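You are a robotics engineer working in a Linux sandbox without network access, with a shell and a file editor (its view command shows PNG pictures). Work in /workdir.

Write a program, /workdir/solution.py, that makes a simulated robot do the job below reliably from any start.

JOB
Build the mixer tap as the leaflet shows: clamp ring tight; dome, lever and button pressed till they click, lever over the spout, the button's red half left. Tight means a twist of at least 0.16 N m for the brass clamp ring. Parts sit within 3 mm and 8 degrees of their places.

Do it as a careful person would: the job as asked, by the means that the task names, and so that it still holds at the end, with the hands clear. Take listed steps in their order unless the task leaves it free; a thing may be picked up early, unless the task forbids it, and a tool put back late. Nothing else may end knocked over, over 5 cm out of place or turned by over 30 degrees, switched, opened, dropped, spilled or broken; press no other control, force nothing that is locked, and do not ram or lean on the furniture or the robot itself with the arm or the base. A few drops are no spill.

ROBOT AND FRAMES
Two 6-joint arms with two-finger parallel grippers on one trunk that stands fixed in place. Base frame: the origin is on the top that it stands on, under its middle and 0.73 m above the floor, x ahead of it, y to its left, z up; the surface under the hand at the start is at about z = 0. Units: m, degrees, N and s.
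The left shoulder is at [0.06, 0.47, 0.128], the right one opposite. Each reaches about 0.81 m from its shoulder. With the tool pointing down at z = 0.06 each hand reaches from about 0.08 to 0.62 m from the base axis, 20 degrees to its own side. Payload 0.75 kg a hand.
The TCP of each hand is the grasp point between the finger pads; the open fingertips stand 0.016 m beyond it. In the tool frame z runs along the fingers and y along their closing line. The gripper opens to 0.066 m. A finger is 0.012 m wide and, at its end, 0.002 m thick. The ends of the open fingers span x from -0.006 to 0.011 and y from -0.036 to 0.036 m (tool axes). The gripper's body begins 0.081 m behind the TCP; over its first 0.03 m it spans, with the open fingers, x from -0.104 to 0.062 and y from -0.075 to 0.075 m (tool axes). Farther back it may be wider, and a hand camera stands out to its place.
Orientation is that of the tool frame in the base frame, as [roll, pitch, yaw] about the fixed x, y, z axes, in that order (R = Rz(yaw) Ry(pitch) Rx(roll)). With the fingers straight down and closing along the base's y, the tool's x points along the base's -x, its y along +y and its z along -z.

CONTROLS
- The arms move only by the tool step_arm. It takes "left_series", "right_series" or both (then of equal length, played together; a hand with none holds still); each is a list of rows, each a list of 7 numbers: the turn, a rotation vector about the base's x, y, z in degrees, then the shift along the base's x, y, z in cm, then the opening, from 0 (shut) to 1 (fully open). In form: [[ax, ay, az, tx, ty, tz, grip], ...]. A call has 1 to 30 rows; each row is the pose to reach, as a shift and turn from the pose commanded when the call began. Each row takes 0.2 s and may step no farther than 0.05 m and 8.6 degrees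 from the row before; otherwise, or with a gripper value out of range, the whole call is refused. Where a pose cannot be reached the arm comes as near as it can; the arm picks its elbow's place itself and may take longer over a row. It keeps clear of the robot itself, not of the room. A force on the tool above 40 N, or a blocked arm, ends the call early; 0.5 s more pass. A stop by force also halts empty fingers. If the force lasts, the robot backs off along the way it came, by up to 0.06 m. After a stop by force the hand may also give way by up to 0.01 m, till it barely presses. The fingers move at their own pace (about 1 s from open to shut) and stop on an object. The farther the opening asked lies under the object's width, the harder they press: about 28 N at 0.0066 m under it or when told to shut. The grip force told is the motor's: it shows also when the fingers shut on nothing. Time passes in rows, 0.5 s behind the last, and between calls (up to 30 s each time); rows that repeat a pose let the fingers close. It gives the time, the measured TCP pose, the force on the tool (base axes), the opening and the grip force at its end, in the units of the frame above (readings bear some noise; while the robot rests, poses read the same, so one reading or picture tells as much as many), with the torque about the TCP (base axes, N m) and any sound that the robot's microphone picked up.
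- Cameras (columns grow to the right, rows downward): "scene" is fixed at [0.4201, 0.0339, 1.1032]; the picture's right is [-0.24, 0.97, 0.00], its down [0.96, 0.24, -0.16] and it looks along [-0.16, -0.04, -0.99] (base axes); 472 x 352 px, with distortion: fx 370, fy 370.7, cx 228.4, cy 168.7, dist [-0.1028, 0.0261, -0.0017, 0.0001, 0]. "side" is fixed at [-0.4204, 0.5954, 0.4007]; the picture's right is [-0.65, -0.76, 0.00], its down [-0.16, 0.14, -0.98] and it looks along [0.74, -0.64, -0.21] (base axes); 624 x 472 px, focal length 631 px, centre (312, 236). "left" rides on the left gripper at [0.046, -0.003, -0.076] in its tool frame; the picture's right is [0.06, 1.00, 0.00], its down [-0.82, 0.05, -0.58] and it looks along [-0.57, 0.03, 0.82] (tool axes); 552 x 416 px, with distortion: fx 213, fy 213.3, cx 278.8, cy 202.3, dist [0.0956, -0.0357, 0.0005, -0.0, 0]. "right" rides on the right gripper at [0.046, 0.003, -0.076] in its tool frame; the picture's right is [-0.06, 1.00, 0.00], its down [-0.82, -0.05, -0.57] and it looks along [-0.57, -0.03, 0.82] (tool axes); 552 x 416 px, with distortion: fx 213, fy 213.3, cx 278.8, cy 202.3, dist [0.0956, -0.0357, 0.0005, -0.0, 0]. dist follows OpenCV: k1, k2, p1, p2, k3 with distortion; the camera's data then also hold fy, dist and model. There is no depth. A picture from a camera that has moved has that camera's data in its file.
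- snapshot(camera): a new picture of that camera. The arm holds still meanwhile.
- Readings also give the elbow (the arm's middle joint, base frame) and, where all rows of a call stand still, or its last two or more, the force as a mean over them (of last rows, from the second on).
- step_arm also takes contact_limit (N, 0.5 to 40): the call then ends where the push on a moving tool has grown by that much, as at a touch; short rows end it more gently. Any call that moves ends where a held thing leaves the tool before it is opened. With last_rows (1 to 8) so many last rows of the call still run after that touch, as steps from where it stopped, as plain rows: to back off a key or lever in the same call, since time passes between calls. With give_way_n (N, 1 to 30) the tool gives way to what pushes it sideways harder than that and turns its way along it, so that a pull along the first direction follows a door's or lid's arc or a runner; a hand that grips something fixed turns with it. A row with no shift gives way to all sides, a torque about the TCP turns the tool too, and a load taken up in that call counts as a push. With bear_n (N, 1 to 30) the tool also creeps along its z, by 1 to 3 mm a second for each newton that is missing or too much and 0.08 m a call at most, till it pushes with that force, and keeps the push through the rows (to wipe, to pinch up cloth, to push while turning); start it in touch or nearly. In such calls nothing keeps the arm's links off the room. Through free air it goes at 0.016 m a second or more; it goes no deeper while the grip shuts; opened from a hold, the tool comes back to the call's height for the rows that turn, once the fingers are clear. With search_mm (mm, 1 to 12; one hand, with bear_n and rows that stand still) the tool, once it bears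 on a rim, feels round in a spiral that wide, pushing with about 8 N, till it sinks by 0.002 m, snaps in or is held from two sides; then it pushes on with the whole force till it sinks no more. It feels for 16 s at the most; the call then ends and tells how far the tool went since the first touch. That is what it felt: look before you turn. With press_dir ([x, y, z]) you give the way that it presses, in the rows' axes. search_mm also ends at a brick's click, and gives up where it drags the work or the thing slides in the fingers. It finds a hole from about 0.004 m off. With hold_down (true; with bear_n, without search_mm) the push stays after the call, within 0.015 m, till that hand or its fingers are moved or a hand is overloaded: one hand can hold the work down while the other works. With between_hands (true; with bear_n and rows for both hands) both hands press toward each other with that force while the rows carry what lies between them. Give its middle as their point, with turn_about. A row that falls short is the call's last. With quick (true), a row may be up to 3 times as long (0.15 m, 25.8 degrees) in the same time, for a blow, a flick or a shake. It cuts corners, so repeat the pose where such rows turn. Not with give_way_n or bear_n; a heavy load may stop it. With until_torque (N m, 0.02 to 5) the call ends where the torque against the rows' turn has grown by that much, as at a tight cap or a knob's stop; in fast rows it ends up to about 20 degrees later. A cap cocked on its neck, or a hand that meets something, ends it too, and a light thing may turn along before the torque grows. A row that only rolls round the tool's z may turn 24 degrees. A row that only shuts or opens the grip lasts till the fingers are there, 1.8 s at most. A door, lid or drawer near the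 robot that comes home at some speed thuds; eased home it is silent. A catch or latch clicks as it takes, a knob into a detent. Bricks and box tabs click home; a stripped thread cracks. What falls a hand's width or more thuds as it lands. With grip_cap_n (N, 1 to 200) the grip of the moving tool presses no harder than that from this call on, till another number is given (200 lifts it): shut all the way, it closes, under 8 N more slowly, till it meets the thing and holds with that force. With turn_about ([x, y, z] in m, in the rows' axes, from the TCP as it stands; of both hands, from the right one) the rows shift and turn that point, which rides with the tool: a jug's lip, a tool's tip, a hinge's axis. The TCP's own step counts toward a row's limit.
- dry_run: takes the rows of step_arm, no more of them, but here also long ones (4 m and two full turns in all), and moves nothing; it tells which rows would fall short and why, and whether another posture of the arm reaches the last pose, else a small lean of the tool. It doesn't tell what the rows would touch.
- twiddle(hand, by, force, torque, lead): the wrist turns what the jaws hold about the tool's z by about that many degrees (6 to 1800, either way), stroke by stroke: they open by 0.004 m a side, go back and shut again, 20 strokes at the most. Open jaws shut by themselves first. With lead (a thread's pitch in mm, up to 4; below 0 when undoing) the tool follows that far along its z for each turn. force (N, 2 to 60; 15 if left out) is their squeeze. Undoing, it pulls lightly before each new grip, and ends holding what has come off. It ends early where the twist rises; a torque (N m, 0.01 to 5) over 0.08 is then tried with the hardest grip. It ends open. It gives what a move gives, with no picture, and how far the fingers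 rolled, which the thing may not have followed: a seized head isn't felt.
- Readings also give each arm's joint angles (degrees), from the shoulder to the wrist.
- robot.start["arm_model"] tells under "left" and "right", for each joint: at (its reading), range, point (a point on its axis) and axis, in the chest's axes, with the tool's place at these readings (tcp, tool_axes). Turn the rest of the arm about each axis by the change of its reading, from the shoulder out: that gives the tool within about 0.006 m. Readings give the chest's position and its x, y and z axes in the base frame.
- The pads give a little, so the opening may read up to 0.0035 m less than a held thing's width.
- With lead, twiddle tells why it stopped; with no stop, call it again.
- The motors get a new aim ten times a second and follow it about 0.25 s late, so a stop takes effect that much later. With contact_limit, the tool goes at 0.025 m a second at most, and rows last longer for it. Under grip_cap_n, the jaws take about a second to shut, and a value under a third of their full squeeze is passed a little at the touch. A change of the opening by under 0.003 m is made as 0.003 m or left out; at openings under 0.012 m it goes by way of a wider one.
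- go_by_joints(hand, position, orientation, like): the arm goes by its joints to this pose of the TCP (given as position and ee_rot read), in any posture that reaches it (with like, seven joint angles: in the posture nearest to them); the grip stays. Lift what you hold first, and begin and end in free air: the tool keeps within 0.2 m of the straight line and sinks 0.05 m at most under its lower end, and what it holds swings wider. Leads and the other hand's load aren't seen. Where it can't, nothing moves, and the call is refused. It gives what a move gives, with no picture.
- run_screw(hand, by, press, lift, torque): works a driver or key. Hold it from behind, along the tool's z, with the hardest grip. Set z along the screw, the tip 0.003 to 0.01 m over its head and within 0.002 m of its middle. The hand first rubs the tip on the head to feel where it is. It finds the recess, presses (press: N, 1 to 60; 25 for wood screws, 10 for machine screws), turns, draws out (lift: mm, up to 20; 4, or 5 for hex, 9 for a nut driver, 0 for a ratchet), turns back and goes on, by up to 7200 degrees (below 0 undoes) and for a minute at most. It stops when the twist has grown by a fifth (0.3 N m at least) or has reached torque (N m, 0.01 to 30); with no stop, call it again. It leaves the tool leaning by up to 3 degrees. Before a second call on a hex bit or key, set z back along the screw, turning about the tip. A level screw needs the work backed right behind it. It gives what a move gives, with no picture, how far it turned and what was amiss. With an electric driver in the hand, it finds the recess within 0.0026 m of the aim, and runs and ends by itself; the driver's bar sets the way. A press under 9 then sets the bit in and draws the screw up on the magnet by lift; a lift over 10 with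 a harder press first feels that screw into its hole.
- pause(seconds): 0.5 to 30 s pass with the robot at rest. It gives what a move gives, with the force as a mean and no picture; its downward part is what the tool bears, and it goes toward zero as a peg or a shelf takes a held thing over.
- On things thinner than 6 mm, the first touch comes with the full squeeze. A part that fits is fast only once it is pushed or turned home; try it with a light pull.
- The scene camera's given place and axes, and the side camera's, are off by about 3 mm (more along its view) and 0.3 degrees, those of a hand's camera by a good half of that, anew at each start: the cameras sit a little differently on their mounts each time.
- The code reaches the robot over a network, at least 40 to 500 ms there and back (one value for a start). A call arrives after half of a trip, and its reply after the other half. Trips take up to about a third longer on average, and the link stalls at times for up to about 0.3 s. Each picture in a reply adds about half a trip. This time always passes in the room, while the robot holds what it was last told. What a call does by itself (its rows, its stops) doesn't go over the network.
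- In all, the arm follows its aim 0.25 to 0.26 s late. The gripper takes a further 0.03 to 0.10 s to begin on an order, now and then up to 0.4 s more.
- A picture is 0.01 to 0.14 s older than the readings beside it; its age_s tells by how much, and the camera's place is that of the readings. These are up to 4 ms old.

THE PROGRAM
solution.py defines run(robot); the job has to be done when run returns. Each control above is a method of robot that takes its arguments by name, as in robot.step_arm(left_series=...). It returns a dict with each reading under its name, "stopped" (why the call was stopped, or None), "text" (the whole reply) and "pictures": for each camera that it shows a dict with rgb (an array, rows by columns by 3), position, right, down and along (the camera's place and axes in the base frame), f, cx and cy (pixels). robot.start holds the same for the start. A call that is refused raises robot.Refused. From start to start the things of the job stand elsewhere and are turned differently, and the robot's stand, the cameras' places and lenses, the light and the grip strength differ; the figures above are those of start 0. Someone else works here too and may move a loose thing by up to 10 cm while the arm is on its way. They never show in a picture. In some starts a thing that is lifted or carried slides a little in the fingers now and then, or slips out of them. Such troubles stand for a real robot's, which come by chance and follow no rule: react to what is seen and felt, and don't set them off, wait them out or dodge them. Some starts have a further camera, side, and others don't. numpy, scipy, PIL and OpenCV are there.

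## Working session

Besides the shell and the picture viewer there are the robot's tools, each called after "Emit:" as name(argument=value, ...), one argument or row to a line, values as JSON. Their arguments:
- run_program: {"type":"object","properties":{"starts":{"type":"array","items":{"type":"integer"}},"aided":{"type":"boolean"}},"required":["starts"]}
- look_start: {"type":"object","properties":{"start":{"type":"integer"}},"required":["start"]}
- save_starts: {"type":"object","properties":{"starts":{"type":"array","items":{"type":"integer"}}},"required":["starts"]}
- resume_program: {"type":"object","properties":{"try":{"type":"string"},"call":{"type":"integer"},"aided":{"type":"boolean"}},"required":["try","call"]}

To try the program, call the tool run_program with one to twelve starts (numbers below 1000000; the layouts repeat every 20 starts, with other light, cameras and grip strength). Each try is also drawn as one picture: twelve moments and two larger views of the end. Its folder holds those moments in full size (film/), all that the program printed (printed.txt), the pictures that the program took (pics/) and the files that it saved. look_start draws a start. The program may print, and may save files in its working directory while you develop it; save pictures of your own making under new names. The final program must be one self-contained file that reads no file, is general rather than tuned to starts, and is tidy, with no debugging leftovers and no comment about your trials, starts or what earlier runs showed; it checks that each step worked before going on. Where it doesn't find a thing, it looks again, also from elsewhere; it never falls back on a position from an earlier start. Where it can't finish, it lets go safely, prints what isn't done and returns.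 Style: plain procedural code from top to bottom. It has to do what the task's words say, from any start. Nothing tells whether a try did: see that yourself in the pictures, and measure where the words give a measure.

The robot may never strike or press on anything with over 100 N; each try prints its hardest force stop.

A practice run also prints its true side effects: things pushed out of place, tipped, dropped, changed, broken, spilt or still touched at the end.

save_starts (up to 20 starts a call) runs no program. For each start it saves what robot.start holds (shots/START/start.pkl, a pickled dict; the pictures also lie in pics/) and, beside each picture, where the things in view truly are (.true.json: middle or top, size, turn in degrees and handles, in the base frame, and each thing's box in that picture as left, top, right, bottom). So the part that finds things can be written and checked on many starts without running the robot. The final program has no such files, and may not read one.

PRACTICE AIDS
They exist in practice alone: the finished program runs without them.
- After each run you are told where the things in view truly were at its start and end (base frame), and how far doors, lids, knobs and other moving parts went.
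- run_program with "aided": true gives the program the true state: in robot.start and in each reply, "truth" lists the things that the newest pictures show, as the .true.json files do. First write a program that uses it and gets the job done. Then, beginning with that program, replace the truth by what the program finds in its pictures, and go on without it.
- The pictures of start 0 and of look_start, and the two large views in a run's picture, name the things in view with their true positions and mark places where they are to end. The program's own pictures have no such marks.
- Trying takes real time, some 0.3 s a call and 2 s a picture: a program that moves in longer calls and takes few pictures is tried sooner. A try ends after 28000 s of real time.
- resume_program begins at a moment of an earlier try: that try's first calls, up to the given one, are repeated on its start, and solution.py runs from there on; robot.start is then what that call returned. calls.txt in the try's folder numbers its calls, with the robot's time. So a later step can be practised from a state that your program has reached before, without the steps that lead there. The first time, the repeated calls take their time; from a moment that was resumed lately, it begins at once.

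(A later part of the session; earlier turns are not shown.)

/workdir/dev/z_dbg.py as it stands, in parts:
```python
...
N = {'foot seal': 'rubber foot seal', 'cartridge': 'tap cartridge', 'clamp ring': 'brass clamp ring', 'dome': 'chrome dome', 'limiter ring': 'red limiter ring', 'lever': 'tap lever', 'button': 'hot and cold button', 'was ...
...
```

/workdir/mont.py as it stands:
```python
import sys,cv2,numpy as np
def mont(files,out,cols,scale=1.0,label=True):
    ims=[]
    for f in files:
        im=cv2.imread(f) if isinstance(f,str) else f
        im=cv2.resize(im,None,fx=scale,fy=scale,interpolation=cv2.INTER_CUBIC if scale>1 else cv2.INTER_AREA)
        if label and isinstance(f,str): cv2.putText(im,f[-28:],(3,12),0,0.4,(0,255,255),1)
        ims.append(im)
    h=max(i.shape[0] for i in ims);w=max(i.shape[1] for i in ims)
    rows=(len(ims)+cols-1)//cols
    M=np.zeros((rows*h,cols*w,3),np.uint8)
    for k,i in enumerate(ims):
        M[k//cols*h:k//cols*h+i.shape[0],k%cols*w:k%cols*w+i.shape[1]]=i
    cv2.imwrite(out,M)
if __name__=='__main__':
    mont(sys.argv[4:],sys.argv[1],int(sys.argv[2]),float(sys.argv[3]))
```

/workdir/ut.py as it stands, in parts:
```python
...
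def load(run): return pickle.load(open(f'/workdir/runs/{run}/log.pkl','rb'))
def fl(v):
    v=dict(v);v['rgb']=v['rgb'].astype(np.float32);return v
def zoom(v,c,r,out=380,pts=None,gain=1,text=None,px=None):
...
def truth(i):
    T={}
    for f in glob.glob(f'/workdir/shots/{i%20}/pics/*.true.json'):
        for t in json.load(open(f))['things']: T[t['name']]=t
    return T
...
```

```bash
cd /workdir && cat dev/e_find.py dev/z_dbg.py; cat ut.py sv.py lg.py tr.sh ed.py mk.sh
```

```text
# ---------------------------------------------------------------- finding things

TABLE_X, TABLE_Y = (-0.25, 0.65), (-0.55, 0.55)   # where things are looked for
MARGIN = 0.007   # of bare table or wood that is expected round a part
TAP_OUTLINE = [((-26, 26, 18, 112), (26, 26, 18, 112)), ((-122, 17, 62, 85), (0, 17, 62, 85)),
               ((0, 7, 18, 60), (57, 7, 18, 60))]   # body, spout and the rod's tube, as slabs
ROD_IN_STAND, STAND_TOP = 0.004, 0.034   # the heights of the rod's foot and of its stand


def tints(view):
    """How much lighter, warmer and greener each pixel is than the table round it, as logarithms."""
    logs = np.log(cv2.GaussianBlur(view["rgb"], (0, 0), 0.6) + 8)
    values = logs @ np.array([[1 / 3, 1, -0.5], [1 / 3, 0, 1], [1 / 3, -1, -0.5]], np.float32)
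    coarse = cv2.resize(values, None, fx=0.25, fy=0.25, interpolation=cv2.INTER_AREA)
    lit = coarse[..., 0] > np.log(50)
    table = np.median(coarse[lit & (coarse[..., 1] < np.percentile(coarse[lit, 1], 15))], axis=0)
    weights = np.all(np.abs(coarse - table) < [0.7, 0.14, 0.05], axis=2).astype(np.float32)
    local = (cv2.GaussianBlur(coarse * weights[..., None], (0, 0), 5) + 1e-3 * table) \
        / (cv2.GaussianBlur(weights, (0, 0), 5)[..., None] + 1e-3)
    return values - cv2.resize(local, values.shape[1::-1])


def ramp(values, none, full):
    return np.clip((values - none) / (full - none), 0, 1)


def colours_in(view):
    """For each colour, how far each pixel has it; for PLAIN, how far it has any of the others."""
    if "colours" not in view:
        light, warm, green = np.moveaxis(tints(view), 2, 0)
        dull = ramp(ndimage.maximum_filter(warm, 3), 0.55, 0.42) * ramp(np.abs(green), 0.09, 0.05)
        glare = ramp(light, 0.35, 0.5) * ramp(ndimage.maximum_filter(green, 41 if "tool" in view else 7), 0.09, 0.14)
        colours = {RED: ramp(green, -0.08, -0.28) * ramp(warm, 0.1, 0.35), BLUE: ramp(warm + green, -0.06, -0.25),
                   BRASS: np.maximum(ramp(green, 0.08, 0.16), glare),
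                   DARK: ramp(np.minimum(warm, 0.25) - light, 0.25, 0.55) * ramp(warm, 0.7, 0.5),
                   GREY: np.maximum(ramp(warm, 0.06, 0.16) * ramp(light, -0.25, -0.05), ramp(light, 0.25, 0.45)) * dull}
        colours[PLAIN] = np.max(list(colours.values()), axis=0)
        colours["wood"] = ramp(warm, 0.4, 0.6) * ramp(np.abs(green - 0.06), 0.08, 0.04)
        colours["table"] = ramp(np.abs(warm), 0.16, 0.06) * ramp(np.abs(light), 0.6, 0.3)
        colours["seen"] = np.ones_like(light)
        if "tool" in view:
            free = ~behind_fingers(view, np.indices(light.shape[::-1]).T)
            colours = {name: shown * free for name, shown in colours.items()}
        view["colours"] = colours
    return view["colours"]


def cleared(room, view, others=()):
    """The view with the tap, and these other parts, blanked out."""
    outlines = [apply(room["tap"] @ spin(-90 * DEG), slab_corners(slab) * MM) for slab in TAP_OUTLINE]
    outlines += [apply(pose, PARTS[name]["model"]["corners"]) for name, pose in room["places"].items()
                 if name in others or name in room["done"]]
    covered = np.zeros(view["rgb"].shape[:2], np.uint8)
    for points in outlines:
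        pixels = project(view, points)
        if (pixels[:, 0] > -999).any():
            cv2.fillConvexPoly(covered, cv2.convexHull(np.int32(np.rint(pixels[pixels[:, 0] > -999]))), 1)
    free = ndimage.maximum_filter(covered, 3) == 0
    return dict(view, colours={name: shown * free for name, shown in colours_in(view).items()})


def ground_grid(frame, half, cell):
    steps = np.arange(-round(half / cell), round(half / cell) + 1) * cell
    return apply(frame, np.stack(np.meshgrid(steps, steps, [0.0]), -1)[:, :, 0])


def stencil(model, pose, eye, centre, cell):
    """The part's colours as eye sees them against a level grid round centre, with a PLAIN margin."""
    faces = apply(pose, model["faces"])
    ways = faces.mean(1) - eye
    normals = np.cross(faces[:, 2] - faces[:, 0], faces[:, 3] - faces[:, 1])
    facing = (normals * ways).sum(1)
    mirrors_ceiling = ways[:, 2] * (normals ** 2).sum(1) > 2 * facing * normals[:, 2]
    colours = np.where((model["colours"] == ANY) & mirrors_ceiling, GREY, model["colours"])
    cast = (eye - centre + (faces - eye) * (centre[2] - eye[2]) / (faces[..., 2:] - eye[2]))[..., :2] / cell
    half = int(np.abs(cast).max() + MARGIN / cell) + 1
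    image = np.zeros((2 * half + 1, 2 * half + 1), np.uint8)
    cast = np.rint((cast + half) * 16).astype(np.int32)
    for k in np.argsort(-np.linalg.norm(ways, axis=1)):
        if facing[k] < 0:
            cv2.fillConvexPoly(image, cast[k], int(colours[k]), shift=4)
    image[ndimage.binary_fill_holes(image) & (image == PLAIN)] = model["hole"]
    beside = cv2.distanceTransform(np.uint8(image == PLAIN), cv2.DIST_L2, 3)
    image[(beside > MARGIN / cell) | (beside > 0) & (beside < 1.5)] = ANY
    return image


def likeness(view, model, pose, reach=0.0, margin=True):
    """How well the picture shows the part's colours (1 at best), with bare ground round it if margin,
    at each place of a grid round the pose; and those places."""
    eye, middle = view["pose"][:3, 3], apply(pose, model["middle"])
    cell = min(np.linalg.norm(eye - middle) / view["focal"][0], 1.5 * MM)
    image = stencil(model, pose, eye, middle, cell)
    steps = round(reach / cell)
    pixels = project(view, ground_grid(shift(*middle), (steps + len(image) // 2) * cell, cell))

    def overlap(colour, area):
        shown = np.nan_to_num(sample(colours_in(view)[colour], pixels))
        return cv2.matchTemplate(shown, np.float32(area), cv2.TM_CCORR).ravel()

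    body = (image != PLAIN) & (image != ANY)
    scores = sum(overlap(colour, image == colour) for colour in np.unique(image[body]))
    scores = scores / np.maximum(overlap("seen", body), 0.6 * body.sum() + 1)
    if margin:
        scores -= overlap(PLAIN, image == PLAIN) / (image == PLAIN).sum()
    return scores, ground_grid(shift(*pose[:3, 3]), steps * cell, cell).reshape(-1, 3)


def find_patch(view, evidence, height, inner, outer):
    """The frame in which the evidence is highest in an inner rectangle and lowest in the rest of an
    outer one (each as two corners), on a level at that height; and the contrast between them."""
    cell, best = 0.004, (-np.inf, None)
    half = np.abs(outer).max()
    spots = ground_grid(np.eye(4), half, cell)[..., :2]
    inside, around = (np.all((spots > low) & (spots < high), axis=2) for low, high in (inner, outer))
    around &= ~inside
    weights = np.float32(inside / inside.sum() - around / around.sum())
    for yaw in np.arange(-30, 31, 1.5) * DEG:
        frame = shift(0.35, 0, height) @ spin(yaw)
        shown = np.nan_to_num(sample(evidence, project(view, ground_grid(frame, 0.32 + half, cell))))
        scores = cv2.matchTemplate(shown, weights, cv2.TM_CCORR).ravel()
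        if scores.max() > best[0]:
            best = scores.max(), shift(*ground_grid(frame, 0.32, cell).reshape(-1, 3)[scores.argmax()]) @ spin(yaw)
    return at_height(best[1], 0), best[0]


def find_tap(view):
    """The tap's frame by its board; None if the view does not show it."""
    low, high = np.array([BOARD_X, BOARD_Y]).T
    tap, contrast = find_patch(view, colours_in(view)["wood"] - colours_in(view)["table"], BOARD_TOP,
                               (low, high), (low - 0.023, high + 0.023))
    if contrast < 0.6:
        return None
    guess = inverse(tap) @ view["pose"]
    spread = leeway((4, 4, 3), (0.1, 0.1, 2))
    spread[:3, 5] = np.cross([0, 0, spread[5, 5]], guess[:3, 3])
    pose, _, _, count = fit_board(view, guess, spread @ spread.T)
    trace("tap", contrast, count)
    tap = view["pose"] @ inverse(pose)
    return shift(*tap[:2, 3]) @ spin(heading(tap)) if count >= 35 else None


def find_leaflet(view):
    """The leaflet, which leans back from its foot, as obstacles; none if the view does not show it."""
    foot, contrast = find_patch(view, colours_in(view)[GREY] - colours_in(view)["table"], 0.0,
                                ((0, -0.21), (0.02, 0.21)), ((-0.02, -0.26), (0.02, 0.26)))
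    trace("leaflet", contrast, foot[:2, 3] / MM, heading(foot) / DEG)
    return [block(foot, 0.1 + back, 0, 0.1, 0.215, 0, 1.43 * back + 0.02)
            for back in np.arange(0, 0.19, 0.015)] if contrast > 0.9 else []


def ground_at(room, points):
    x, y, _ = apply(inverse(room["tap"]), points).T
    return BOARD_TOP * ((x > BOARD_X[0]) & (x < BOARD_X[1]) & (y > BOARD_Y[0]) & (y < BOARD_Y[1]))


def rest_poses(name, angles):
    """The part on the ground at these tilts and in every direction, its middle over the origin."""
    model, poses = PARTS[name]["model"], []
    for angle in angles:
        for yaw in ALL_ROUND if name in ("lever", "button") or 0 < angle < np.pi else [0.0]:
            pose = spin(yaw) @ turn([0, angle, 0]) @ shift(*-model["middle"])
            poses.append(raised(pose, ROD_IN_STAND * (name == "waste rod" and angle == 0) - lowest(name, pose)))
    return poses


def lowest(name, pose):
    return apply(pose, PARTS[name]["model"]["corners"])[:, 2].min()


def highest(name, pose):
    return apply(pose, PARTS[name]["model"]["corners"])[:, 2].max()


def middle_of(name, pose):
    return apply(pose, PARTS[name]["model"]["middle"])


def best_match(room, view, name, poses, point, reach):
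    """The likeness and the pose of what looks most like the part near a point."""
    best = (-1.0, None)
    for level in set(ground_at(room, ground_grid(shift(*point), reach, reach).reshape(-1, 3))):
        for pose in poses:
            start = shift(*point[:2], level) @ pose
            scores, places = likeness(view, PARTS[name]["model"], start, reach)
            scores[ground_at(room, places - pose[:3, 3]) != level] = -1
            if scores.max() > best[0]:
                best = scores.max(), shift(*(places[scores.argmax()] - start[:3, 3])) @ start
    return best


def sightings(room, view, name, angles):
    """What may be the part, at one of these tilts, anywhere in the view: the likeliest first."""
    found, poses, eye = [], rest_poses(name, angles), view["pose"][:3, 3]
    for x in np.arange(*TABLE_X, 0.08):
        for y in np.arange(*TABLE_Y, 0.08):
            pixels = project(view, ground_grid(shift(x, y), 0.06, 0.003))
            shown, table = (np.nan_to_num(sample(colours_in(view)[key], pixels)).mean() for key in (PLAIN, "table"))
            if shown > 0.002 and np.hypot(x - eye[0], y - eye[1]) < 1.3 * eye[2] \
                    and (table > 0.1 or ground_at(room, [x, y, 0])):
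                found.append(best_match(room, view, name, poses, np.array([x, y, 0]), 0.041))
    return sorted((one for one in found if one[0] > 0.25), key=lambda one: -one[0])


def find_stands(room, view):
    """The small wooden stands beside the board, as low obstacles."""
    spots = ground_grid(shift(0.25, 0, 0.005), 0.5, 0.002)
    pixels = project(view, spots)
    wood, table = (np.nan_to_num(sample(colours_in(view)[key], pixels)) for key in ("wood", "table"))
    labels, count = ndimage.label(ndimage.binary_closing(wood > 0.5, iterations=2))
    stands = []
    for label in range(1, count + 1):
        area = ndimage.binary_fill_holes(labels == label) if 150 < (labels == label).sum() < 900 else None
        if area is not None and wood[area].mean() > 0.8 \
                and table[ndimage.binary_dilation(area, iterations=7) & ~area].mean() > 0.15:
            (x, y), (long, wide), angle = cv2.minAreaRect(spots[area][:, :2].astype(np.float32))
            stands.append([x, y, angle * DEG, long / 2, wide / 2, 0, 0.012])
    return stands


def red_side(view, pose):
    """The button's pose, turned so that its red half lies where the view shows it."""
    angles = np.arange(0, 360, 6) * DEG
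    points = np.array([np.c_[radius * np.cos(angles), radius * np.sin(angles), 0 * angles + 14] for radius in (3, 4, 5, 6)])
    pixels = project(view, apply(pose, points * MM))
    redness = np.nan_to_num(sample(colours_in(view)[RED] - colours_in(view)[BLUE], pixels)).sum(0)
    return pose @ spin(np.arctan2(-redness @ np.sin(angles), -redness @ np.cos(angles)))


def lug_signs(view, pose, yaws):
    """For each of these turns of the cartridge, how clearly the view shows its blue lug (or not)."""
    lug = np.array([[x, y, z] for x in (-2, 0, 2) for y, z in ((19, 20), (20.5, 19), (20.5, 16), (20.5, 13))]) * MM
    signs = []
    for yaw in yaws:
        turned = pose @ spin(yaw - heading(pose))
        shown = ~hidden_by(CARTRIDGE, apply(inverse(turned), view["pose"][:3, 3]), lug)
        blue = np.nan_to_num(sample(colours_in(view)[BLUE], project(view, apply(turned, lug[None]))))[0]
        signs.append(((blue - 0.3) * shown).mean())
    return np.array(signs)


# ---- development only
import pickle, copy
np.set_printoptions(suppress=True, precision=1, linewidth=200)
LOG = []
TRACE = open('trace.txt', 'w')
VIEWS = []
ROOMS = {}
TRUTH = {}
FIRST = {}
STATE = dict(calls=0, tag='')
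def trace(*a):
    if a[0] == 'room': STATE['room'] = a[1]; return
    if a[0] == 'STEP': STATE['tag'] = a[1]; ROOMS[a[1]] = (STATE['calls'], copy.deepcopy({k: ([{p: q for p, q in x.items() if p != 'robot'} for x in v] if k == 'arms' else v) for k, v in STATE['room'].items() if k != 'robot'}))
    print('[%d]' % STATE['calls'], *[float('%.3g' % x if abs(x) > .2 else '%.4f' % x) if isinstance(x, (float, np.floating)) else x for x in a], file=TRACE, flush=True)
class Spy:
    def __init__(s, robot):
        s.r = robot; s.start = robot.start; s.Refused = robot.Refused
        for t in robot.start.get('truth') or []: TRUTH[t['name']] = t
    def __getattr__(s, n):
        def f(**k):
            r = getattr(s.r, n)(**k)
            STATE['calls'] += 1
            for t in r.get('truth') or []: TRUTH[t['name']] = t; FIRST.setdefault(t['name'], t)
            STATE['truth'] = r.get('truth')
            LOG.append((STATE['calls'], n, k, {a: b for a, b in r.items() if a != 'pictures'}))
            extra = [l for l in r['text'].split('\n') if not l.startswith(('time_s', 'left_', 'right_', 'chest', 'left joints', 'right joints', 'taken', 'stops so far', 'head pan'))]
            if extra or r['stopped']: trace('   >>', n, r['stopped'] if not extra else '', ' | '.join(extra)[:400])
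            if n == 'snapshot' and k['camera'] in ('scene', 'side'):
                VIEWS.append(dict(view=as_view(r['pictures'][k['camera']]), cam=k['camera'], call=STATE['calls'], truth=r.get('truth'), tag=STATE['tag']))
            return r
        return f
_look = look
def look(arm):
    v = _look(arm)
    VIEWS.append(dict(view=v, cam=arm['name'], call=STATE['calls'], truth=STATE['truth'], tag=STATE['tag'], arm=copy.deepcopy({k: x for k, x in arm.items() if k not in ('robot', 'other', 'room')})))
    return v
def dump():
    for v in VIEWS:
        v['view'] = {k: (x.astype(np.uint8) if k == 'rgb' else x) for k, x in v['view'].items() if k in ('rgb', 'pose', 'focal', 'centre', 'dist', 'read', 'joints', 'width', 'tool')}
    pickle.dump(dict(log=LOG, views=VIEWS, rooms=ROOMS), open('log.pkl', 'wb'))
def run(robot):
    try: main(Spy(robot))
    finally: dump()
N = {'foot seal': 'rubber foot seal', 'cartridge': 'tap cartridge', 'clamp ring': 'brass clamp ring', 'dome': 'chrome dome', 'limiter ring': 'red limiter ring', 'lever': 'tap lever', 'button': 'hot and cold button', 'waste rod': 'pop-up waste rod'}
def tpose(n, t=None):
    t = t or TRUTH[N[n]]
    return shift(*t['centre'][:2], (t['foot_top_z'][0] + t['foot_top_z'][1] - PARTS[n]['model']['corners'][:, 2].max()) / 2) @ spin(t['yaw'] * DEG) @ shift(0, .031 * (n == 'lever') - .0015 * (n == 'cartridge'), 0)
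def vs(n, pose):
    t = [t for t in STATE.get('truth') or [] if t['name'] == N[n]]
    if not t or N['waste rod'] not in FIRST: return ''
    rod = FIRST[N['waste rod']]['centre']; tap = shift(rod[0] - .08, rod[1] + .2)
    W = STATE['room']['tap'] @ inverse(tap); t = t[0]
    if t['tilt'] > 30: return 'ERR %s | true tilt %d' % ((apply(pose, PARTS[n]['model']['middle'] + [0, -.031 * (n == 'lever'), 0]) - apply(W, t['centre'])) / MM, t['tilt'])
    T = W @ tpose(n, t); h = shift(*PARTS[n]['model']['middle'])
    return 'ERR %s yaw %.0f | true %s tilt %d' % ((pose @ h - T @ h)[:3, 3] / MM, 0 if PARTS[n]['yaw'] is None else wrapped(heading(pose) - heading(T)) / DEG, (tpose(n, t)[:3, 3] - tap[:3, 3]) / MM, t['tilt'])
import sys,pickle,glob,json,os
import numpy as np,cv2
from mont import mont
for f in sorted(glob.glob('/workdir/dev/[a-y]_*.py')): exec(compile(open(f).read(),f,'exec'))
np.set_printoptions(suppress=True,precision=1,linewidth=200)
VERB=[0]
def trace(*a):
    if VERB[0]: print(*a)
def load(run): return pickle.load(open(f'/workdir/runs/{run}/log.pkl','rb'))
def fl(v):
    v=dict(v);v['rgb']=v['rgb'].astype(np.float32);return v
def zoom(v,c,r,out=380,pts=None,gain=1,text=None,px=None):
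    uv=project(v,np.array(c,float)) if len(c)==3 else np.array(c,float)
    if len(c)==3: r=r*v['focal'][0]/apply(inverse(v['pose']),c)[2]
    s=out/(2*r);M=np.array([[s,0,out/2-s*uv[0]],[0,s,out/2-s*uv[1]]])
    im=cv2.warpAffine(np.clip(v['rgb'][...,::-1]*float(gain),0,255).astype(np.uint8),M,(out,out),flags=cv2.INTER_CUBIC)
    for P,col in zip([project(v,p) for p in pts or []]+list(px or []),[(0,255,0),(255,0,255),(0,255,255),(0,0,255)]):
        for q in (P*s+M[:,2]):
            if np.abs(q).max()<2000: cv2.circle(im,tuple(np.round(q*16).astype(int)),14,col,-1,cv2.LINE_AA,4)
    if text: cv2.putText(im,str(text),(3,13),0,0.42,(0,255,255),1)
    return im
def truth(i):
    T={}
    for f in glob.glob(f'/workdir/shots/{i%20}/pics/*.true.json'):
        for t in json.load(open(f))['things']: T[t['name']]=t
    return T
exec(open('/workdir/dev/z_dbg.py').read().split('finally: dump()')[1]);TRUTH={};STATE={}
def tr(V,n):
    t=[t for t in V['truth'] or [] if t['name']==N.get(n,n)]
    return t[0] if t else None
"""sv.py run [from [to]] : montage of the hand views of a run, zoomed round the TCP"""
from ut import *
def show(run,sel=None,r=110,cols=5,size=330,out='v/m.png',gain=1.3,c=(279,160)):
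    V=[v for v in load(run)['views'] if v['cam'] in('left','right') and (sel is None or sel(v))]
    mont([zoom(fl(v['view']),c,r,size,gain=gain,text='%d %s'%(v['call'],v['tag'])) for v in V],out,cols,1)
if __name__=='__main__':
    a=sys.argv;lo=int(a[2]) if len(a)>2 else 0;hi=int(a[3]) if len(a)>3 else 1e9
    show(a[1],lambda v:lo<=v['call']<=hi,r=int(a[4]) if len(a)>4 else 110)
from ut import *
a=sys.argv;L=load(a[1])['log']
for l in L:
    if not int(a[2])<=l[0]<=int(a[3]): continue
    if l[1]=='snapshot': print(l[0],'snap');continue
    h='left' if 'left_series' in l[2] else 'right';r=l[3];rows=np.array(l[2].get(h+'_series',[[0]*7]))
    print(l[0],h[0],r['time_s'],len(rows),'d',rows[-1,3:6]*10,'rz %.0f'%rows[-1,2],'p',np.array(r[h+'_position'])*1000,'F',r[h+'_contact_force'],'w',r[h+'_width'],r[h+'_grip_force'],r.get('heard',''))
#!/bin/bash
# tr.sh run from [to]
awk -v a=${2:-0} -v b=${3:-99999} '{n=substr($1,2)+0; if(n>=a&&n<=b)print}' runs/$1/trace.txt | tr -s ' ' | sed 's/\[ /[/g; s/ \]/]/g; s/-0\. /0 /g; s/\. / /g' | cut -c1-220
class F:
    def __init__(s,n):
        import glob
        s.p=glob.glob('/workdir/dev/%s*'%n)[0];s.s=open(s.p).read()
    def __enter__(s): return s
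    def __exit__(s,t,*a):
        if t is None: open(s.p,'w').write(s.s)
    def rep(s,a,b):
        assert a in s.s,a
        s.s=s.s.replace(a,b)
    def fn(s,name,text=''):
        import re
        m=re.search(r'^def %s\(.*?(?=^\S|\Z)'%name,s.s,re.S|re.M);assert m,name
        m2=re.search(r'^def %s\([^\n]*\n.*?(?=^\S|\Z)'%name,s.s,re.S|re.M)
        end='\n\n\n' if m2.end()<len(s.s) else '\n'
        s.s=s.s[:m2.start()]+(text.strip('\n')+end if text else '')+s.s[m2.end():]
#!/bin/bash
cat dev/[a-y]_*.py dev/z_dbg.py "$@" > solution.py
```

```bash
cd /workdir && ls runs/017_start61 runs/017_start66; ls runs/017_start61/pics | wc -l; tail -5 runs/017_start61/calls.txt; tail -5 runs/017_start61/printed.txt;  ./tr.sh 017_start61 | head -70
```

```text
runs/017_start61:
calls.txt
film
film.png
pics
printed.txt
solution.py
trace.txt

runs/017_start66:
calls.txt
film
film.png
log.pkl
pics
printed.txt
solution.py
trace.txt
720
977 2623.1 s snapshot
978 2660.1 s step_arm
979 2664.8 s step_arm
980 2668.5 s step_arm
981 2669.3 s snapshot
foot seal: it is nowhere to be seen
foot seal: it is nowhere to be seen
foot seal: it is nowhere to be seen
foot seal: it is nowhere to be seen
foot seal: it is nowhere to be seen
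[3] tap 1.47 206
[3] tap 1.24 165
[3] tap 1.31 175
[3] leaflet 1.76 [579.8 66.] -1.5
[16] calibrated 6 [-3.8 3.6] 0.0854
[16] leaflet 1.75 [583.7 61.9] -1.5
[30] calibrated 6 [7.4 -0.] -0.26
[30] survey clamp ring 0.476 ERR [-0.5 -5.2 0.] yaw 0 | true [-87 226 0.] tilt 0
[30] survey limiter ring 0.504 ERR [-4.3 -3 0.] yaw 0 | true [-310 128 0.] tilt 0
[30] survey dome 0.702 ERR [-2.1 -0.7 0.] yaw 0 | true [-67 -165 0.] tilt 0
[30] survey lever 0.731 ERR [-0.3 -6.7 0.] yaw 4 | true [51.7 -326.9 0.] tilt 0
[30] survey cartridge 0.605 ERR [-2.1 2 0.] yaw -97 | true [-35.5 332.2 0.] tilt 0
[30] survey foot seal 0.817 ERR [-1.6 -2.9 0.] yaw 0 | true [149 1 0.] tilt 0
[30] survey button 0.372 ERR [-3 -5.2 -0.] yaw 2 | true [88 -144 0.] tilt 0
[30] plan right 0.423 lean 0.0 yaws 30.0 30.0
[33] inspect waste rod 0.0 0.858 0.532 tilt 7.68 ERR [0.9 -5.8 2.7] yaw 0 | true [80 -200 4.] tilt 0
[33] STEP foot seal
[33] plan left 1.23 lean 18.0 yaws -45.0 -45.0
[36] inspect foot seal 0.0 0.959 0.821 tilt 0.0133 ERR [-0.2 -1.1 0.] yaw 0 | true [149 1 0.] tilt 0
[36] inspect foot seal 90.0 0.885 0.521 tilt 80.7 ERR [-6.3 4.7 9.9] yaw 0 | true [149 1 0.] tilt 0
[36] plan left 2.05 lean 25.0 yaws -44.8 -44.8
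[38] sight 0.971 0.629 ERR [-0.2 -1.2 0.1] yaw 0 | true [149 1 0.] tilt 0
[41] sight 0.974 0.645 ERR [-0.3 -1.4 0.1] yaw 0 | true [149 1 0.] tilt 0
[47] sight 0.962 0.659 ERR [-0.1 -1.4 0.1] yaw 0 | true [149 1 0.] tilt 0
[50] held 0.699 [3.1 -2.8 -3.8 -2.4 -2.7 0.] ERR [3.6 -4.7 -3.4] yaw 0 | true [146 2 33.5] tilt 1
[53] held 0.715 [0.1 -0.1 -0.1 -0.1 -0.1 -0.] ERR [3.3 -3.5 -3.9] yaw 0 | true [-1 6 138.] tilt 3
[58] held 0.74 [-0.1 0.2 0.1 0.3 0.4 -0.] ERR [3.4 -3.4 -3.7] yaw 0 | true [-3 2 119.5] tilt 4
[67] held 0.702 [0 0 0 0.9 0.7 0.] ERR [3.3 -3.4 -4.] yaw 0 | true [-3 4 111.5] tilt 5
[67] dip 0.1073 2.7
[70] plan left 0.575 lean 15.0 yaws -45.0 -45.0
[72] on tap 0.307 0.462 [-1.8 0.9 24.1 -0.9 -0.8 -0.] ERR [-0.8 -1 15.1] | true tilt 36
[72] plan left 0.828 lean 18.0 yaws -45.0 -45.0
[76] lead 0.73 [457.1 -519.5 16.7]
[76] plan right 0.401 lean 0.0 yaws -15.0 -15.0
[78] lead 0.687 [455.6 -511.5 16.7]
[78] plan right 0.0011 lean 0.0 yaws -0.0 -0.0
[80] lead 0.661 [368 -477.5 16.7]
[80] plan right 0.0002 lean 0.0 yaws -0.0 -0.0
[82] plan left 0.401 lean 0.0 yaws -45.0 -45.0
[85] plan left 0.0003 lean 0.0 yaws -60.0 -60.0
[87] lead 0.355 [63 -11.5 16.7]
[87] lead 0.29 [13.4 -31.5 16.7]
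[87] plan right 0.401 lean 0.0 yaws 45.0 45.0
[90] lead 0.517 [353.1 -131.9 16.7]
[90] lead 0.397 [346.8 -140.1 16.7]
[90] lead 0.345 [438.5 -58.2 16.7]
[90] plan right 0.0006 lean 0.0 yaws 60.0 60.0
[92] lead 0.469 [16 -55.9 16.7]
[92] lead 0.456 [334.7 -146.8 16.7]
[92] lead 0.391 [51.1 -6 16.7]
[92] plan left 0.401 lean 0.0 yaws -90.0 -90.0
[95] lead 0.542 [-39.5 -25 16.7]
[95] plan right 3.53 lean 35.0 yaws 105.0 105.0
[98] lead 0.505 [-44.5 -29.5 0.]
[98] plan left 0.4 lean 0.0 yaws -15.0 -15.0
[101] lead 0.457 [332.2 278.6 16.7]
[101] lead 0.324 [324.3 289.5 16.7]
[101] plan left 0.0 lean 0.0 yaws -30.0 -30.0
[103] lead 0.419 [302 296.9 16.7]
[103] plan right 0.401 lean 0.0 yaws 75.0 75.0
[106] lead 0.71 [-5 115.5 16.7]
[106] plan left 0.449 lean 0.0 yaws -150.0 -150.0
[109] lead 0.602 [30.6 -47.8 16.7]
[109] plan right 2.17 lean 18.0 yaws 135.0 135.0
[112] lead 0.584 [31.5 -45.4 16.7]
[112] plan right 2.02 lean 18.0 yaws 135.0 135.0
[114] plan right 0.0 lean 0.0 yaws 15.0 15.0
[116] lead 0.392 [345.5 -133.5 16.7]
[116] lead 0.371 [348.4 -151 16.7]
[116] lead 0.279 [376.7 -66.8 16.7]
```

```bash
cd /workdir && grep -c snapshot runs/017_start61/calls.txt; ls runs/017_start61/pics | sed -n '1,12p;700,720p' | tr '\n' ' '; echo; tail -3 runs/017_start66/calls.txt; cat runs/017_start66/printed.txt | uniq -c; ./tr.sh 017_start66 | head -190
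```

```text
356
000_left.json 000_left.png 000_right.json 000_right.png 000_scene.json 000_scene.png 000_side.json 000_side.png 004_scene.json 004_scene.png 005_right.json 005_right.png 971_right.png 973_right.json 973_right.png 976_left.json 976_left.png 979_right.json 979_right.png 982_left.json 982_left.png 986_left.json 986_left.png 988_scene.json 988_scene.png 990_right.json 990_right.png 992_right.json 992_right.png 994_right.json 994_right.png 998_right.json 998_right.png 
408 645.2 s step_arm
409 647.1 s step_arm
410 653.3 s step_arm
      2 foot seal: it is not in the fingers
     15 dome: it has moved
      1 Not done: dome, limiter ring, lever, button, waste rod
[3] tap 1.53 184
[3] leaflet 1.78 [386 84.] -0.0
[16] calibrated 6 [4.5 -6.7] -0.1413
[16] leaflet 1.75 [382 92.] -0.0
[30] calibrated 6 [0.7 1.] -0.629
[30] survey clamp ring 0.479 ERR [-1.6 -2.8 0.] yaw 0 | true [131 -44 0.] tilt 0
[30] survey limiter ring 0.681 ERR [-2.1 -0.9 0.] yaw 0 | true [45 166 0.] tilt 0
[30] survey dome 0.633 ERR [0.6 0.5 0.] yaw 0 | true [-267 -127 0.] tilt 0
[30] survey lever 0.761 ERR [-472.3 -47.8 0.] yaw -27 | true [-1.7 -370 0.] tilt 0
[30] survey cartridge 0.794 ERR [-1 1.5 0.] yaw -7 | true [68.2 226.5 0.] tilt 0
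[30] survey foot seal 0.832 ERR [-1.7 -2.5 0.] yaw 0 | true [53 374 0.] tilt 0
[30] survey button 0.48 ERR [-1.6 -0.7 0.] yaw 2 | true [-113 -276 0.] tilt 0
[30] plan right 0.401 lean 0.0 yaws 60.0 60.0
[33] plan right 0.0009 lean 0.0 yaws 60.0 60.0
[37] plan right 0.401 lean 0.0 yaws 60.0 60.0
[39] plan right 0.0009 lean 0.0 yaws 60.0 60.0
[41] lead 0.685 [-274 -380.4 3.]
[41] plan right 0.0006 lean 0.0 yaws 150.0 150.0
[44] inspect waste rod 87.0 0.711 0.337 tilt 87.0 ERR [-535.6 -197.4 -43.6] yaw 0 | true [80 -200 4.] tilt 0
[44] STEP foot seal
[44] plan left 0.685 lean 0.0 yaws 105.0 105.0
[48] inspect foot seal 0.0 0.968 0.766 tilt 0.0092 ERR [2.6 -0.4 0.1] yaw 0 | true [53 374 0.] tilt 0
[48] plan left 0.009 lean 0.0 yaws -14.7 -74.7
[51] sight 0.961 0.862 ERR [2 -0.3 4.] yaw 0 | true [53 374 0.] tilt 0
[53] sight 0.915 0.705 ERR [0.7 0.1 4.] yaw 0 | true [53 374 0.] tilt 0
[61] sight 0.912 0.593 ERR [0.8 0.4 3.9] yaw 0 | true [53 374 0.] tilt 0
[62] SETBACK foot seal it is not in the fingers
[65] plan left 0.0249 lean 0.0 yaws -45.0 -45.0
[67] inspect foot seal 0.0 0.963 0.764 tilt 6.17 ERR [2.6 0.6 5.5] yaw 0 | true [45 374 0.] tilt 0
[67] plan left 0.1504 lean 10.0 yaws -29.6 -74.7
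[69] sight 0.933 0.883 ERR [2.8 0.1 5.3] yaw 0 | true [45 374 0.] tilt 0
[72] sight 0.912 0.774 ERR [2.4 0.2 5.1] yaw 0 | true [45 374 0.] tilt 0
[79] sight 0.904 0.898 ERR [3.2 0.1 3.] yaw 0 | true [45 374 0.] tilt 0
[80] SETBACK foot seal it is not in the fingers
[83] plan left 0.35 lean 0.0 yaws -135.0 -135.0
[86] inspect foot seal 0.0 0.966 0.695 tilt 0.0192 ERR [3.5 -0.6 0.] yaw 0 | true [45 374 0.] tilt 0
[86] plan left 0.0114 lean 0.0 yaws 0.257 -74.7
[89] sight 0.98 0.87 ERR [2.6 -0.5 4.1] yaw 0 | true [45 374 0.] tilt 0
[92] sight 0.923 0.659 ERR [1.6 -0.8 4.1] yaw 0 | true [45 374 0.] tilt 0
[97] sight 0.907 0.597 ERR [1 -0.8 4.] yaw 0 | true [45 374 0.] tilt 0
[100] held 0.492 [7.7 0.3 -8.4 0 -9.2 -0.] ERR [5.9 -0.7 -5.1] yaw 0 | true [46 374 45.5] tilt 1
[102] held 0.537 [0 0.1 -0.1 -0.2 0 0.] ERR [0 -0.3 -6.5] yaw 0 | true [-3 -1 139.] tilt 15
[105] held 0.504 [0 0.1 0 0.1 0.1 0.] ERR [0 -1.1 -6.1] yaw 0 | true [0 1 123.5] tilt 17
[118] held 0.533 [0.1 0.2 0.2 0.1 0 -0.] ERR [-0.4 -0.3 -5.7] yaw 0 | true [1 -1 113.] tilt 18
[118] dip 0.1073 -0.7
[121] plan left 0.0 lean 0.0 yaws -75.0 -75.0
[123] on tap 0.901 0.564 [0.2 0.2 27.2 0.2 -0.1 -0.] ERR [-0.8 1.2 1.7] yaw 0 | true [1 -1 107.5] tilt 9
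[123] STEP cartridge
[123] plan left 0.0 lean 0.0 yaws -45.0 -45.0
[125] inspect cartridge 0.0 0.939 0.729 tilt 0.1194 ERR [1 -1.4 0.] yaw -0 | true [68.2 226.5 0.] tilt 0
[125] inspect cartridge 90.0 0.624 0.301 tilt 90.0 ERR [-4.2 4.3 -13.5] yaw 133 | true [68.2 226.5 0.] tilt 0
[125] plan left 0.827 lean 18.0 yaws -45.0 -45.0
[127] sight 0.944 0.766 ERR [1.3 -1.1 0.1] yaw 2 | true [68.2 226.5 0.] tilt 0
[127] lug 0.7 0.0127 ERR [1.3 -1.1 0.1] yaw 2 | true [68.2 226.5 0.] tilt 0
[127] plan left 0.0299 lean 0.0 yaws 9.81 -89.7
[129] sight 0.953 0.733 ERR [1.4 -1.1 0.2] yaw 1 | true [68.2 226.5 0.] tilt 0
[131] sight 0.953 0.738 ERR [1.5 -1 0.3] yaw 2 | true [68.2 226.5 0.] tilt 0
[135] sight 0.96 0.669 ERR [1.4 -1 0.4] yaw 0 | true [68.2 226.5 0.] tilt 0
[138] held 0.688 [-0.1 0.5 0.8 0.5 0.2 0.] ERR [1.5 -0.4 0.7] yaw -2 | true [67.2 228.5 46.] tilt 1
[140] held 0.724 [0.5 0.2 1 0 -0.5 -0.] ERR [0 0.2 0.5] yaw -2 | true [2.5 0.9 138.] tilt 0
[143] held 0.673 [0.7 0.4 1.1 0.4 -0.8 -0.] ERR [-0.2 0.4 0.7] yaw -2 | true [-0.5 -0.1 123.5] tilt 1
[157] held 0.667 [0.2 3.4 3.1 3.7 0 -0.] ERR [-0.3 0 0.3] yaw -3 | true [-0.5 -0.1 109.] tilt 4
[157] dip 0.1095 3.7
[160] held 0.7 [0.1 0.2 0.1 0.4 -0.1 0.] ERR [-0.1 -0.3 0.3] yaw -3 | true [-0.5 -0.1 123.5] tilt 2
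[183] held 0.554 [0.2 -0.2 0.1 -0.1 -0.1 0.] ERR [0.1 -0.4 -0.1] yaw -2 | true [-0.5 0.9 90.5] tilt 1
[183] dip 0.0903 -0.6
[186] plan left 0.0 lean 0.0 yaws -75.0 -75.0
[188] on tap 0.827 0.816 [-0.4 0.7 1.3 0.2 -0.5 3.3] ERR [-0.2 0.6 0.8] yaw 1 | true [-0.5 -0.1 90.5] tilt 1
[188] STEP clamp ring
[188] plan left 0.0 lean 0.0 yaws -60.0 -60.0
[191] inspect clamp ring 0.0 0.84 0.857 tilt 0.0169 ERR [-0.3 -0.5 0.] yaw 0 | true [131 -44 0.] tilt 0
[191] inspect clamp ring 90.0 0.405 0.395 tilt 121.0 ERR [-1.4 1.6 8.2] yaw 0 | true [131 -44 0.] tilt 0
[191] inspect clamp ring 180.0 0.752 0.51 tilt 180.0 ERR [-0.3 -0.3 0.] yaw 0 | true [131 -44 0.] tilt 0
[191] plan left 0.206 lean 0.0 yaws -44.7 -59.7
[193] sight 0.731 0.907 ERR [0.4 -0.4 0.2] yaw 0 | true [131 -44 0.] tilt 0
[195] sight 0.726 0.777 ERR [0.2 -0.4 0.5] yaw 0 | true [131 -44 0.] tilt 0
[198] sight 0.752 0.646 ERR [0.3 -0.3 0.8] yaw 0 | true [131 -44 0.] tilt 0
[201] held 0.759 [0.3 -0.2 2.2 -0.7 -1 -0.] ERR [0.4 -0.6 2.1] yaw 0 | true [131 -42 36.5] tilt 0
[204] held 0.716 [0.1 -0.2 1.8 -0.4 -0.5 0.] ERR [-0.8 -0.2 0.6] yaw 0 | true [0 0 173.] tilt 1
[207] held 0.632 [0 0 2.2 -0.1 -0.1 -0.] ERR [-0.8 0.5 0.6] yaw 0 | true [0 0 125.5] tilt 1
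[207] guide 0.59 [0.3 -0.8] ERR [0.2 -0.2 -0.5] yaw 1 | true [-0.5 -0.1 90.5] tilt 1
[216] held 0.618 [-0.1 0.1 2.1 0.9 0.2 -0.] ERR [0.2 0.2 0.8] yaw 0 | true [0 0 115.] tilt 4
[216] dip 0.1162 5.0
[219] held 0.648 [-0.1 0.1 2.1 1.1 0.6 0.] ERR [-0.3 0.5 0.2] yaw 0 | true [0 -1 122.5] tilt 3
[219] guide 0.641 [0.4 -1.] ERR [0.2 -0.3 -0.5] yaw 2 | true [-0.5 -0.1 90.5] tilt 1
[233] held 0.602 [-0.2 0.1 2 2.1 0.9 0.] ERR [-0.3 -0.2 0.6] yaw 0 | true [0 0 111.] tilt 0
[233] dip 0.1118 0.2
[236] plan left 0.0 lean 0.0 yaws -75.0 -75.0
[238] on tap 0.669 0.68 [-0.2 0.3 6.3 0 0 0.] ERR [-0.2 0.3 1.3] yaw 0 | true [0 0 111.] tilt 0
[244] stroke 228.0 0.0
[249] stroke 228.0 0.0
[254] stroke 228.0 0.0
[258] stroke 228.0 0.0
[269] >> step_arm stopped in row 23 (left hand): the torque grew by the amount asked; the commanded pose is now the measured one
[277] stroke 178.0 0.4
[279] STEP dome
[279] plan right 1.23 lean 18.0 yaws 105.0 105.0
[282] inspect dome 0.0 0.731 0.485 tilt 0.0359 ERR [2.2 -3.6 0.] yaw 0 | true [-267 -127 0.] tilt 0
[282] inspect dome 90.0 0.527 0.409 tilt 90.0 ERR [4.1 -13.8 9.5] yaw 0 | true [-267 -127 0.] tilt 0
[282] plan right 2.34 lean 18.0 yaws -120.0 -59.7
[285] sight 0.555 0.792 ERR [2.9 -4.8 -3.7] yaw 0 | true [-267 -127 0.] tilt 0
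[288] sight 0.609 0.571 ERR [3.2 -5.1 -3.7] yaw 0 | true [-267 -127 0.] tilt 0
[295] sight 0.497 0.495 ERR [3.6 -5 -3.6] yaw 0 | true [-267 -127 0.] tilt 0
[298] held 0.532 [-0.2 -1.1 2.2 -0.9 1.4 -0.2] ERR [2.2 -4.5 -2.6] yaw 0 | true [-267 -127 46.] tilt 1
[303] held 0.717 [1.3 -1.2 1.7 -2.3 -0.8 -0.] ERR [1.4 -2.1 0.2] yaw 0 | true [-2 1 171.5] tilt 7
[308] held 0.543 [1.1 -1.1 1.5 -2 -0.3 0.] ERR [1.9 -2.5 0.3] yaw 0 | true [-1 3 130.] tilt 8
[315] held 0.642 [0.3 -0.1 -3.3 -1.1 -0.2 0.] ERR [1.1 -2.5 -4.2] yaw 0 | true [-2 5 126.5] tilt 1
[315] dip 0.1228 4.1
[316] sunk 0.1228
[318] plan left 0.4 lean 0.0 yaws -75.0 -75.0
[321] on tap 0.29 0.27 [1.2 -1.1 0.4 0.2 -0.1 0.] ERR [9.2 -12.2 -16.1] | true tilt 36
[321] plan left 0.0001 lean 0.0 yaws -75.0 -75.0
[325] lead 0.654 [-275.3 -336.8 27.]
[325] plan right 0.401 lean 0.0 yaws 150.0 150.0
[328] inspect dome 90.0 0.577 0.1899 tilt 90.0 ERR [-456 -397.9 -107.] | true tilt 36
[328] plan right 3.52 lean 64.0 yaws -142.0 30.0
[330] SETBACK dome it has moved
[331] plan right 0.0006 lean 0.0 yaws 150.0 150.0
[333] inspect dome 90.0 0.572 0.1473 tilt 90.0 ERR [-456.9 -398.2 -107.] | true tilt 36
[333] plan right 1.93 lean 71.5 yaws -126.0 30.0
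[335] SETBACK dome it has moved
[336] plan right 0.0006 lean 0.0 yaws 150.0 150.0
[338] inspect dome 90.0 0.575 0.209 tilt 90.0 ERR [-456.3 -396.9 -107.] | true tilt 36
[338] plan right 3.23 lean 68.0 yaws -136.0 30.0
[340] SETBACK dome it has moved
[341] plan right 0.0006 lean 0.0 yaws 150.0 150.0
[343] inspect dome 90.0 0.577 0.254 tilt 90.0 ERR [-455.4 -399.2 -107.] | true tilt 36
[343] plan right 3.42 lean 68.0 yaws -139.0 30.0
[345] sight 0.401 0.193 ERR [-468.2 -394.6 -107.] | true tilt 36
[347] SETBACK dome it has moved
[349] plan right 0.0006 lean 0.0 yaws 150.0 150.0
[351] inspect dome 90.0 0.57 0.1522 tilt 90.0 ERR [-458 -398 -107.] | true tilt 36
[351] plan right 3.54 lean 68.0 yaws -136.0 30.0
[353] SETBACK dome it has moved
[354] plan right 0.0006 lean 0.0 yaws 150.0 150.0
[356] inspect dome 90.0 0.571 0.1224 tilt 90.0 ERR [-457.1 -398 -107.] | true tilt 36
[356] plan right 3.22 lean 68.0 yaws -133.0 30.0
[358] SETBACK dome it has moved
[359] plan right 0.0006 lean 0.0 yaws 150.0 150.0
[361] inspect dome 90.0 0.576 0.1667 tilt 90.0 ERR [-457.1 -396.8 -107.] | true tilt 36
[361] plan right 3.18 lean 68.0 yaws -134.0 30.0
[363] SETBACK dome it has moved
[364] plan right 0.0006 lean 0.0 yaws 150.0 150.0
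[366] inspect dome 90.0 0.575 0.1307 tilt 90.0 ERR [-458.3 -399 -107.] | true tilt 36
[366] plan right 3.72 lean 68.0 yaws 45.9 30.0
[368] SETBACK dome it has moved
[369] plan right 0.0007 lean 0.0 yaws 150.0 150.0
[371] inspect dome 90.0 0.575 0.1557 tilt 90.0 ERR [-455.9 -398.1 -107.] | true tilt 36
[371] plan right 3.6 lean 68.0 yaws -141.0 30.0
[373] SETBACK dome it has moved
[374] plan right 0.0006 lean 0.0 yaws 150.0 150.0
[376] inspect dome 90.0 0.575 0.1091 tilt 90.0 ERR [-456.4 -398.6 -107.] | true tilt 36
[376] plan right 2.0 lean 75.5 yaws -122.0 30.0
[378] SETBACK dome it has moved
[379] plan right 0.0006 lean 0.0 yaws 150.0 150.0
[381] inspect dome 90.0 0.569 0.1 tilt 90.0 ERR [-456.5 -398 -107.] | true tilt 36
[381] plan right 2.0 lean 75.5 yaws -121.0 30.0
[383] SETBACK dome it has moved
[384] plan right 0.0006 lean 0.0 yaws 150.0 150.0
[386] inspect dome 90.0 0.571 0.0909 tilt 90.0 ERR [-455.2 -396.7 -107.] | true tilt 36
[386] plan right 2.0 lean 75.5 yaws -122.0 30.0
[388] SETBACK dome it has moved
[389] plan right 0.0005 lean 0.0 yaws 150.0 150.0
[391] inspect dome 90.0 0.572 0.232 tilt 90.0 ERR [-456.2 -396.9 -107.] | true tilt 36
[391] plan right 3.24 lean 68.0 yaws -136.0 30.0
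[393] SETBACK dome it has moved
[394] plan right 0.0006 lean 0.0 yaws 150.0 150.0
[396] inspect dome 90.0 0.577 0.247 tilt 90.0 ERR [-454.6 -397.3 -107.] | true tilt 36
[396] plan right 3.47 lean 68.0 yaws -140.0 30.0
[398] SETBACK dome it has moved
[399] plan right 0.0006 lean 0.0 yaws 150.0 150.0
[401] inspect dome 90.0 0.571 0.262 tilt 90.0 ERR [-455.9 -396.8 -107.] | true tilt 36
[401] plan right 3.27 lean 68.0 yaws -137.0 30.0
[403] sight 0.402 0.286 ERR [-468.7 -392.2 -107.] | true tilt 36
[405] SETBACK dome it has moved
```

```bash
cd /workdir && cat > t1.py <<'E'
from ut import *
L=load('017_start66');V={v['call']:v for v in L['views']}
ims=[]
for c in (51,61,100,105,295,298,308,321):
    ims.append(zoom(fl(V[c]['view']),(279,170),120,330,gain=1.5,text=c))
for c in (44,328):
    ims.append(zoom(fl(V[c]['view']),(279,208),276,330,gain=1.3,text=c))
s=[v for v in L['views'] if v['cam']=='scene'][0]
ims.append(zoom(fl(s['view']),(236,176),236,330))
ims.append(zoom(fl(V[33]['view']),(279,208),200,330,gain=1.3,text=33))
mont(ims,'v/m.png',4,1)
P=np.array([t['centre'] for i in range(20) for n,t in truth(i).items() if n in N.values()])
print(P.min(0)*1000,P.max(0)*1000)
print(np.sort(P[:,0])[:12]*1000)
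E
python3 t1.py; for r in runs/01[1-4]_*; do echo -n "$r $(tail -1 $r/calls.txt); "; done
```

```text
[-119. -415.    4.] [534. 424.  49.]
[-119.  -82.  -69.   32.   36.   38.   45.   48.   48.   48.   52.   71.]
runs/011_start2 408 555.3 s step_arm; runs/011_start22 412 578.1 s step_arm; runs/012_start2 389 536.3 s snapshot; runs/013_start0 544 676.8 s snapshot; runs/013_start2 410 464.8 s snapshot; runs/014_start1 416 548.3 s snapshot; runs/014_start12 579 768.2 s snapshot; runs/014_start14 596 696.7 s snapshot; runs/014_start15 409 532.5 s snapshot; runs/014_start6 169 174.8 s step_arm; runs/014_start8 450 653.8 s snapshot; 
```

View /workdir/v/m.png

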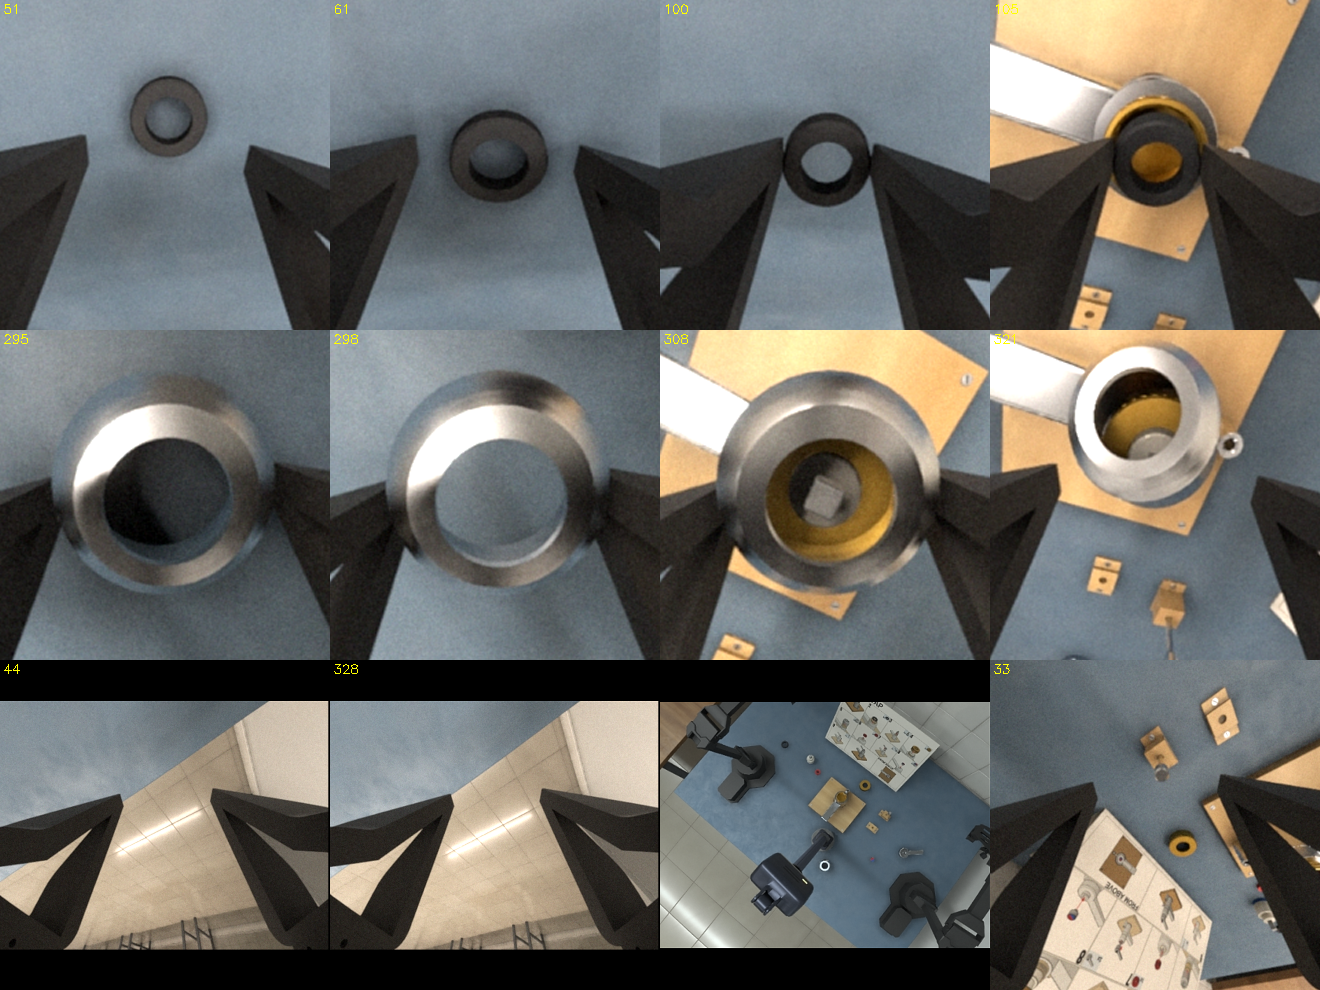

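```bash
cd /workdir && cat > solution.py <<'E'
def run(robot):
    for k in range(1150):
        r = robot.pause(seconds=0.5 if k < 1050 else 25)
        if k % 50 == 0: print(k, r['time_s'], flush=True)
    print('end', r['time_s'])
E
```

```text
(no output)
```

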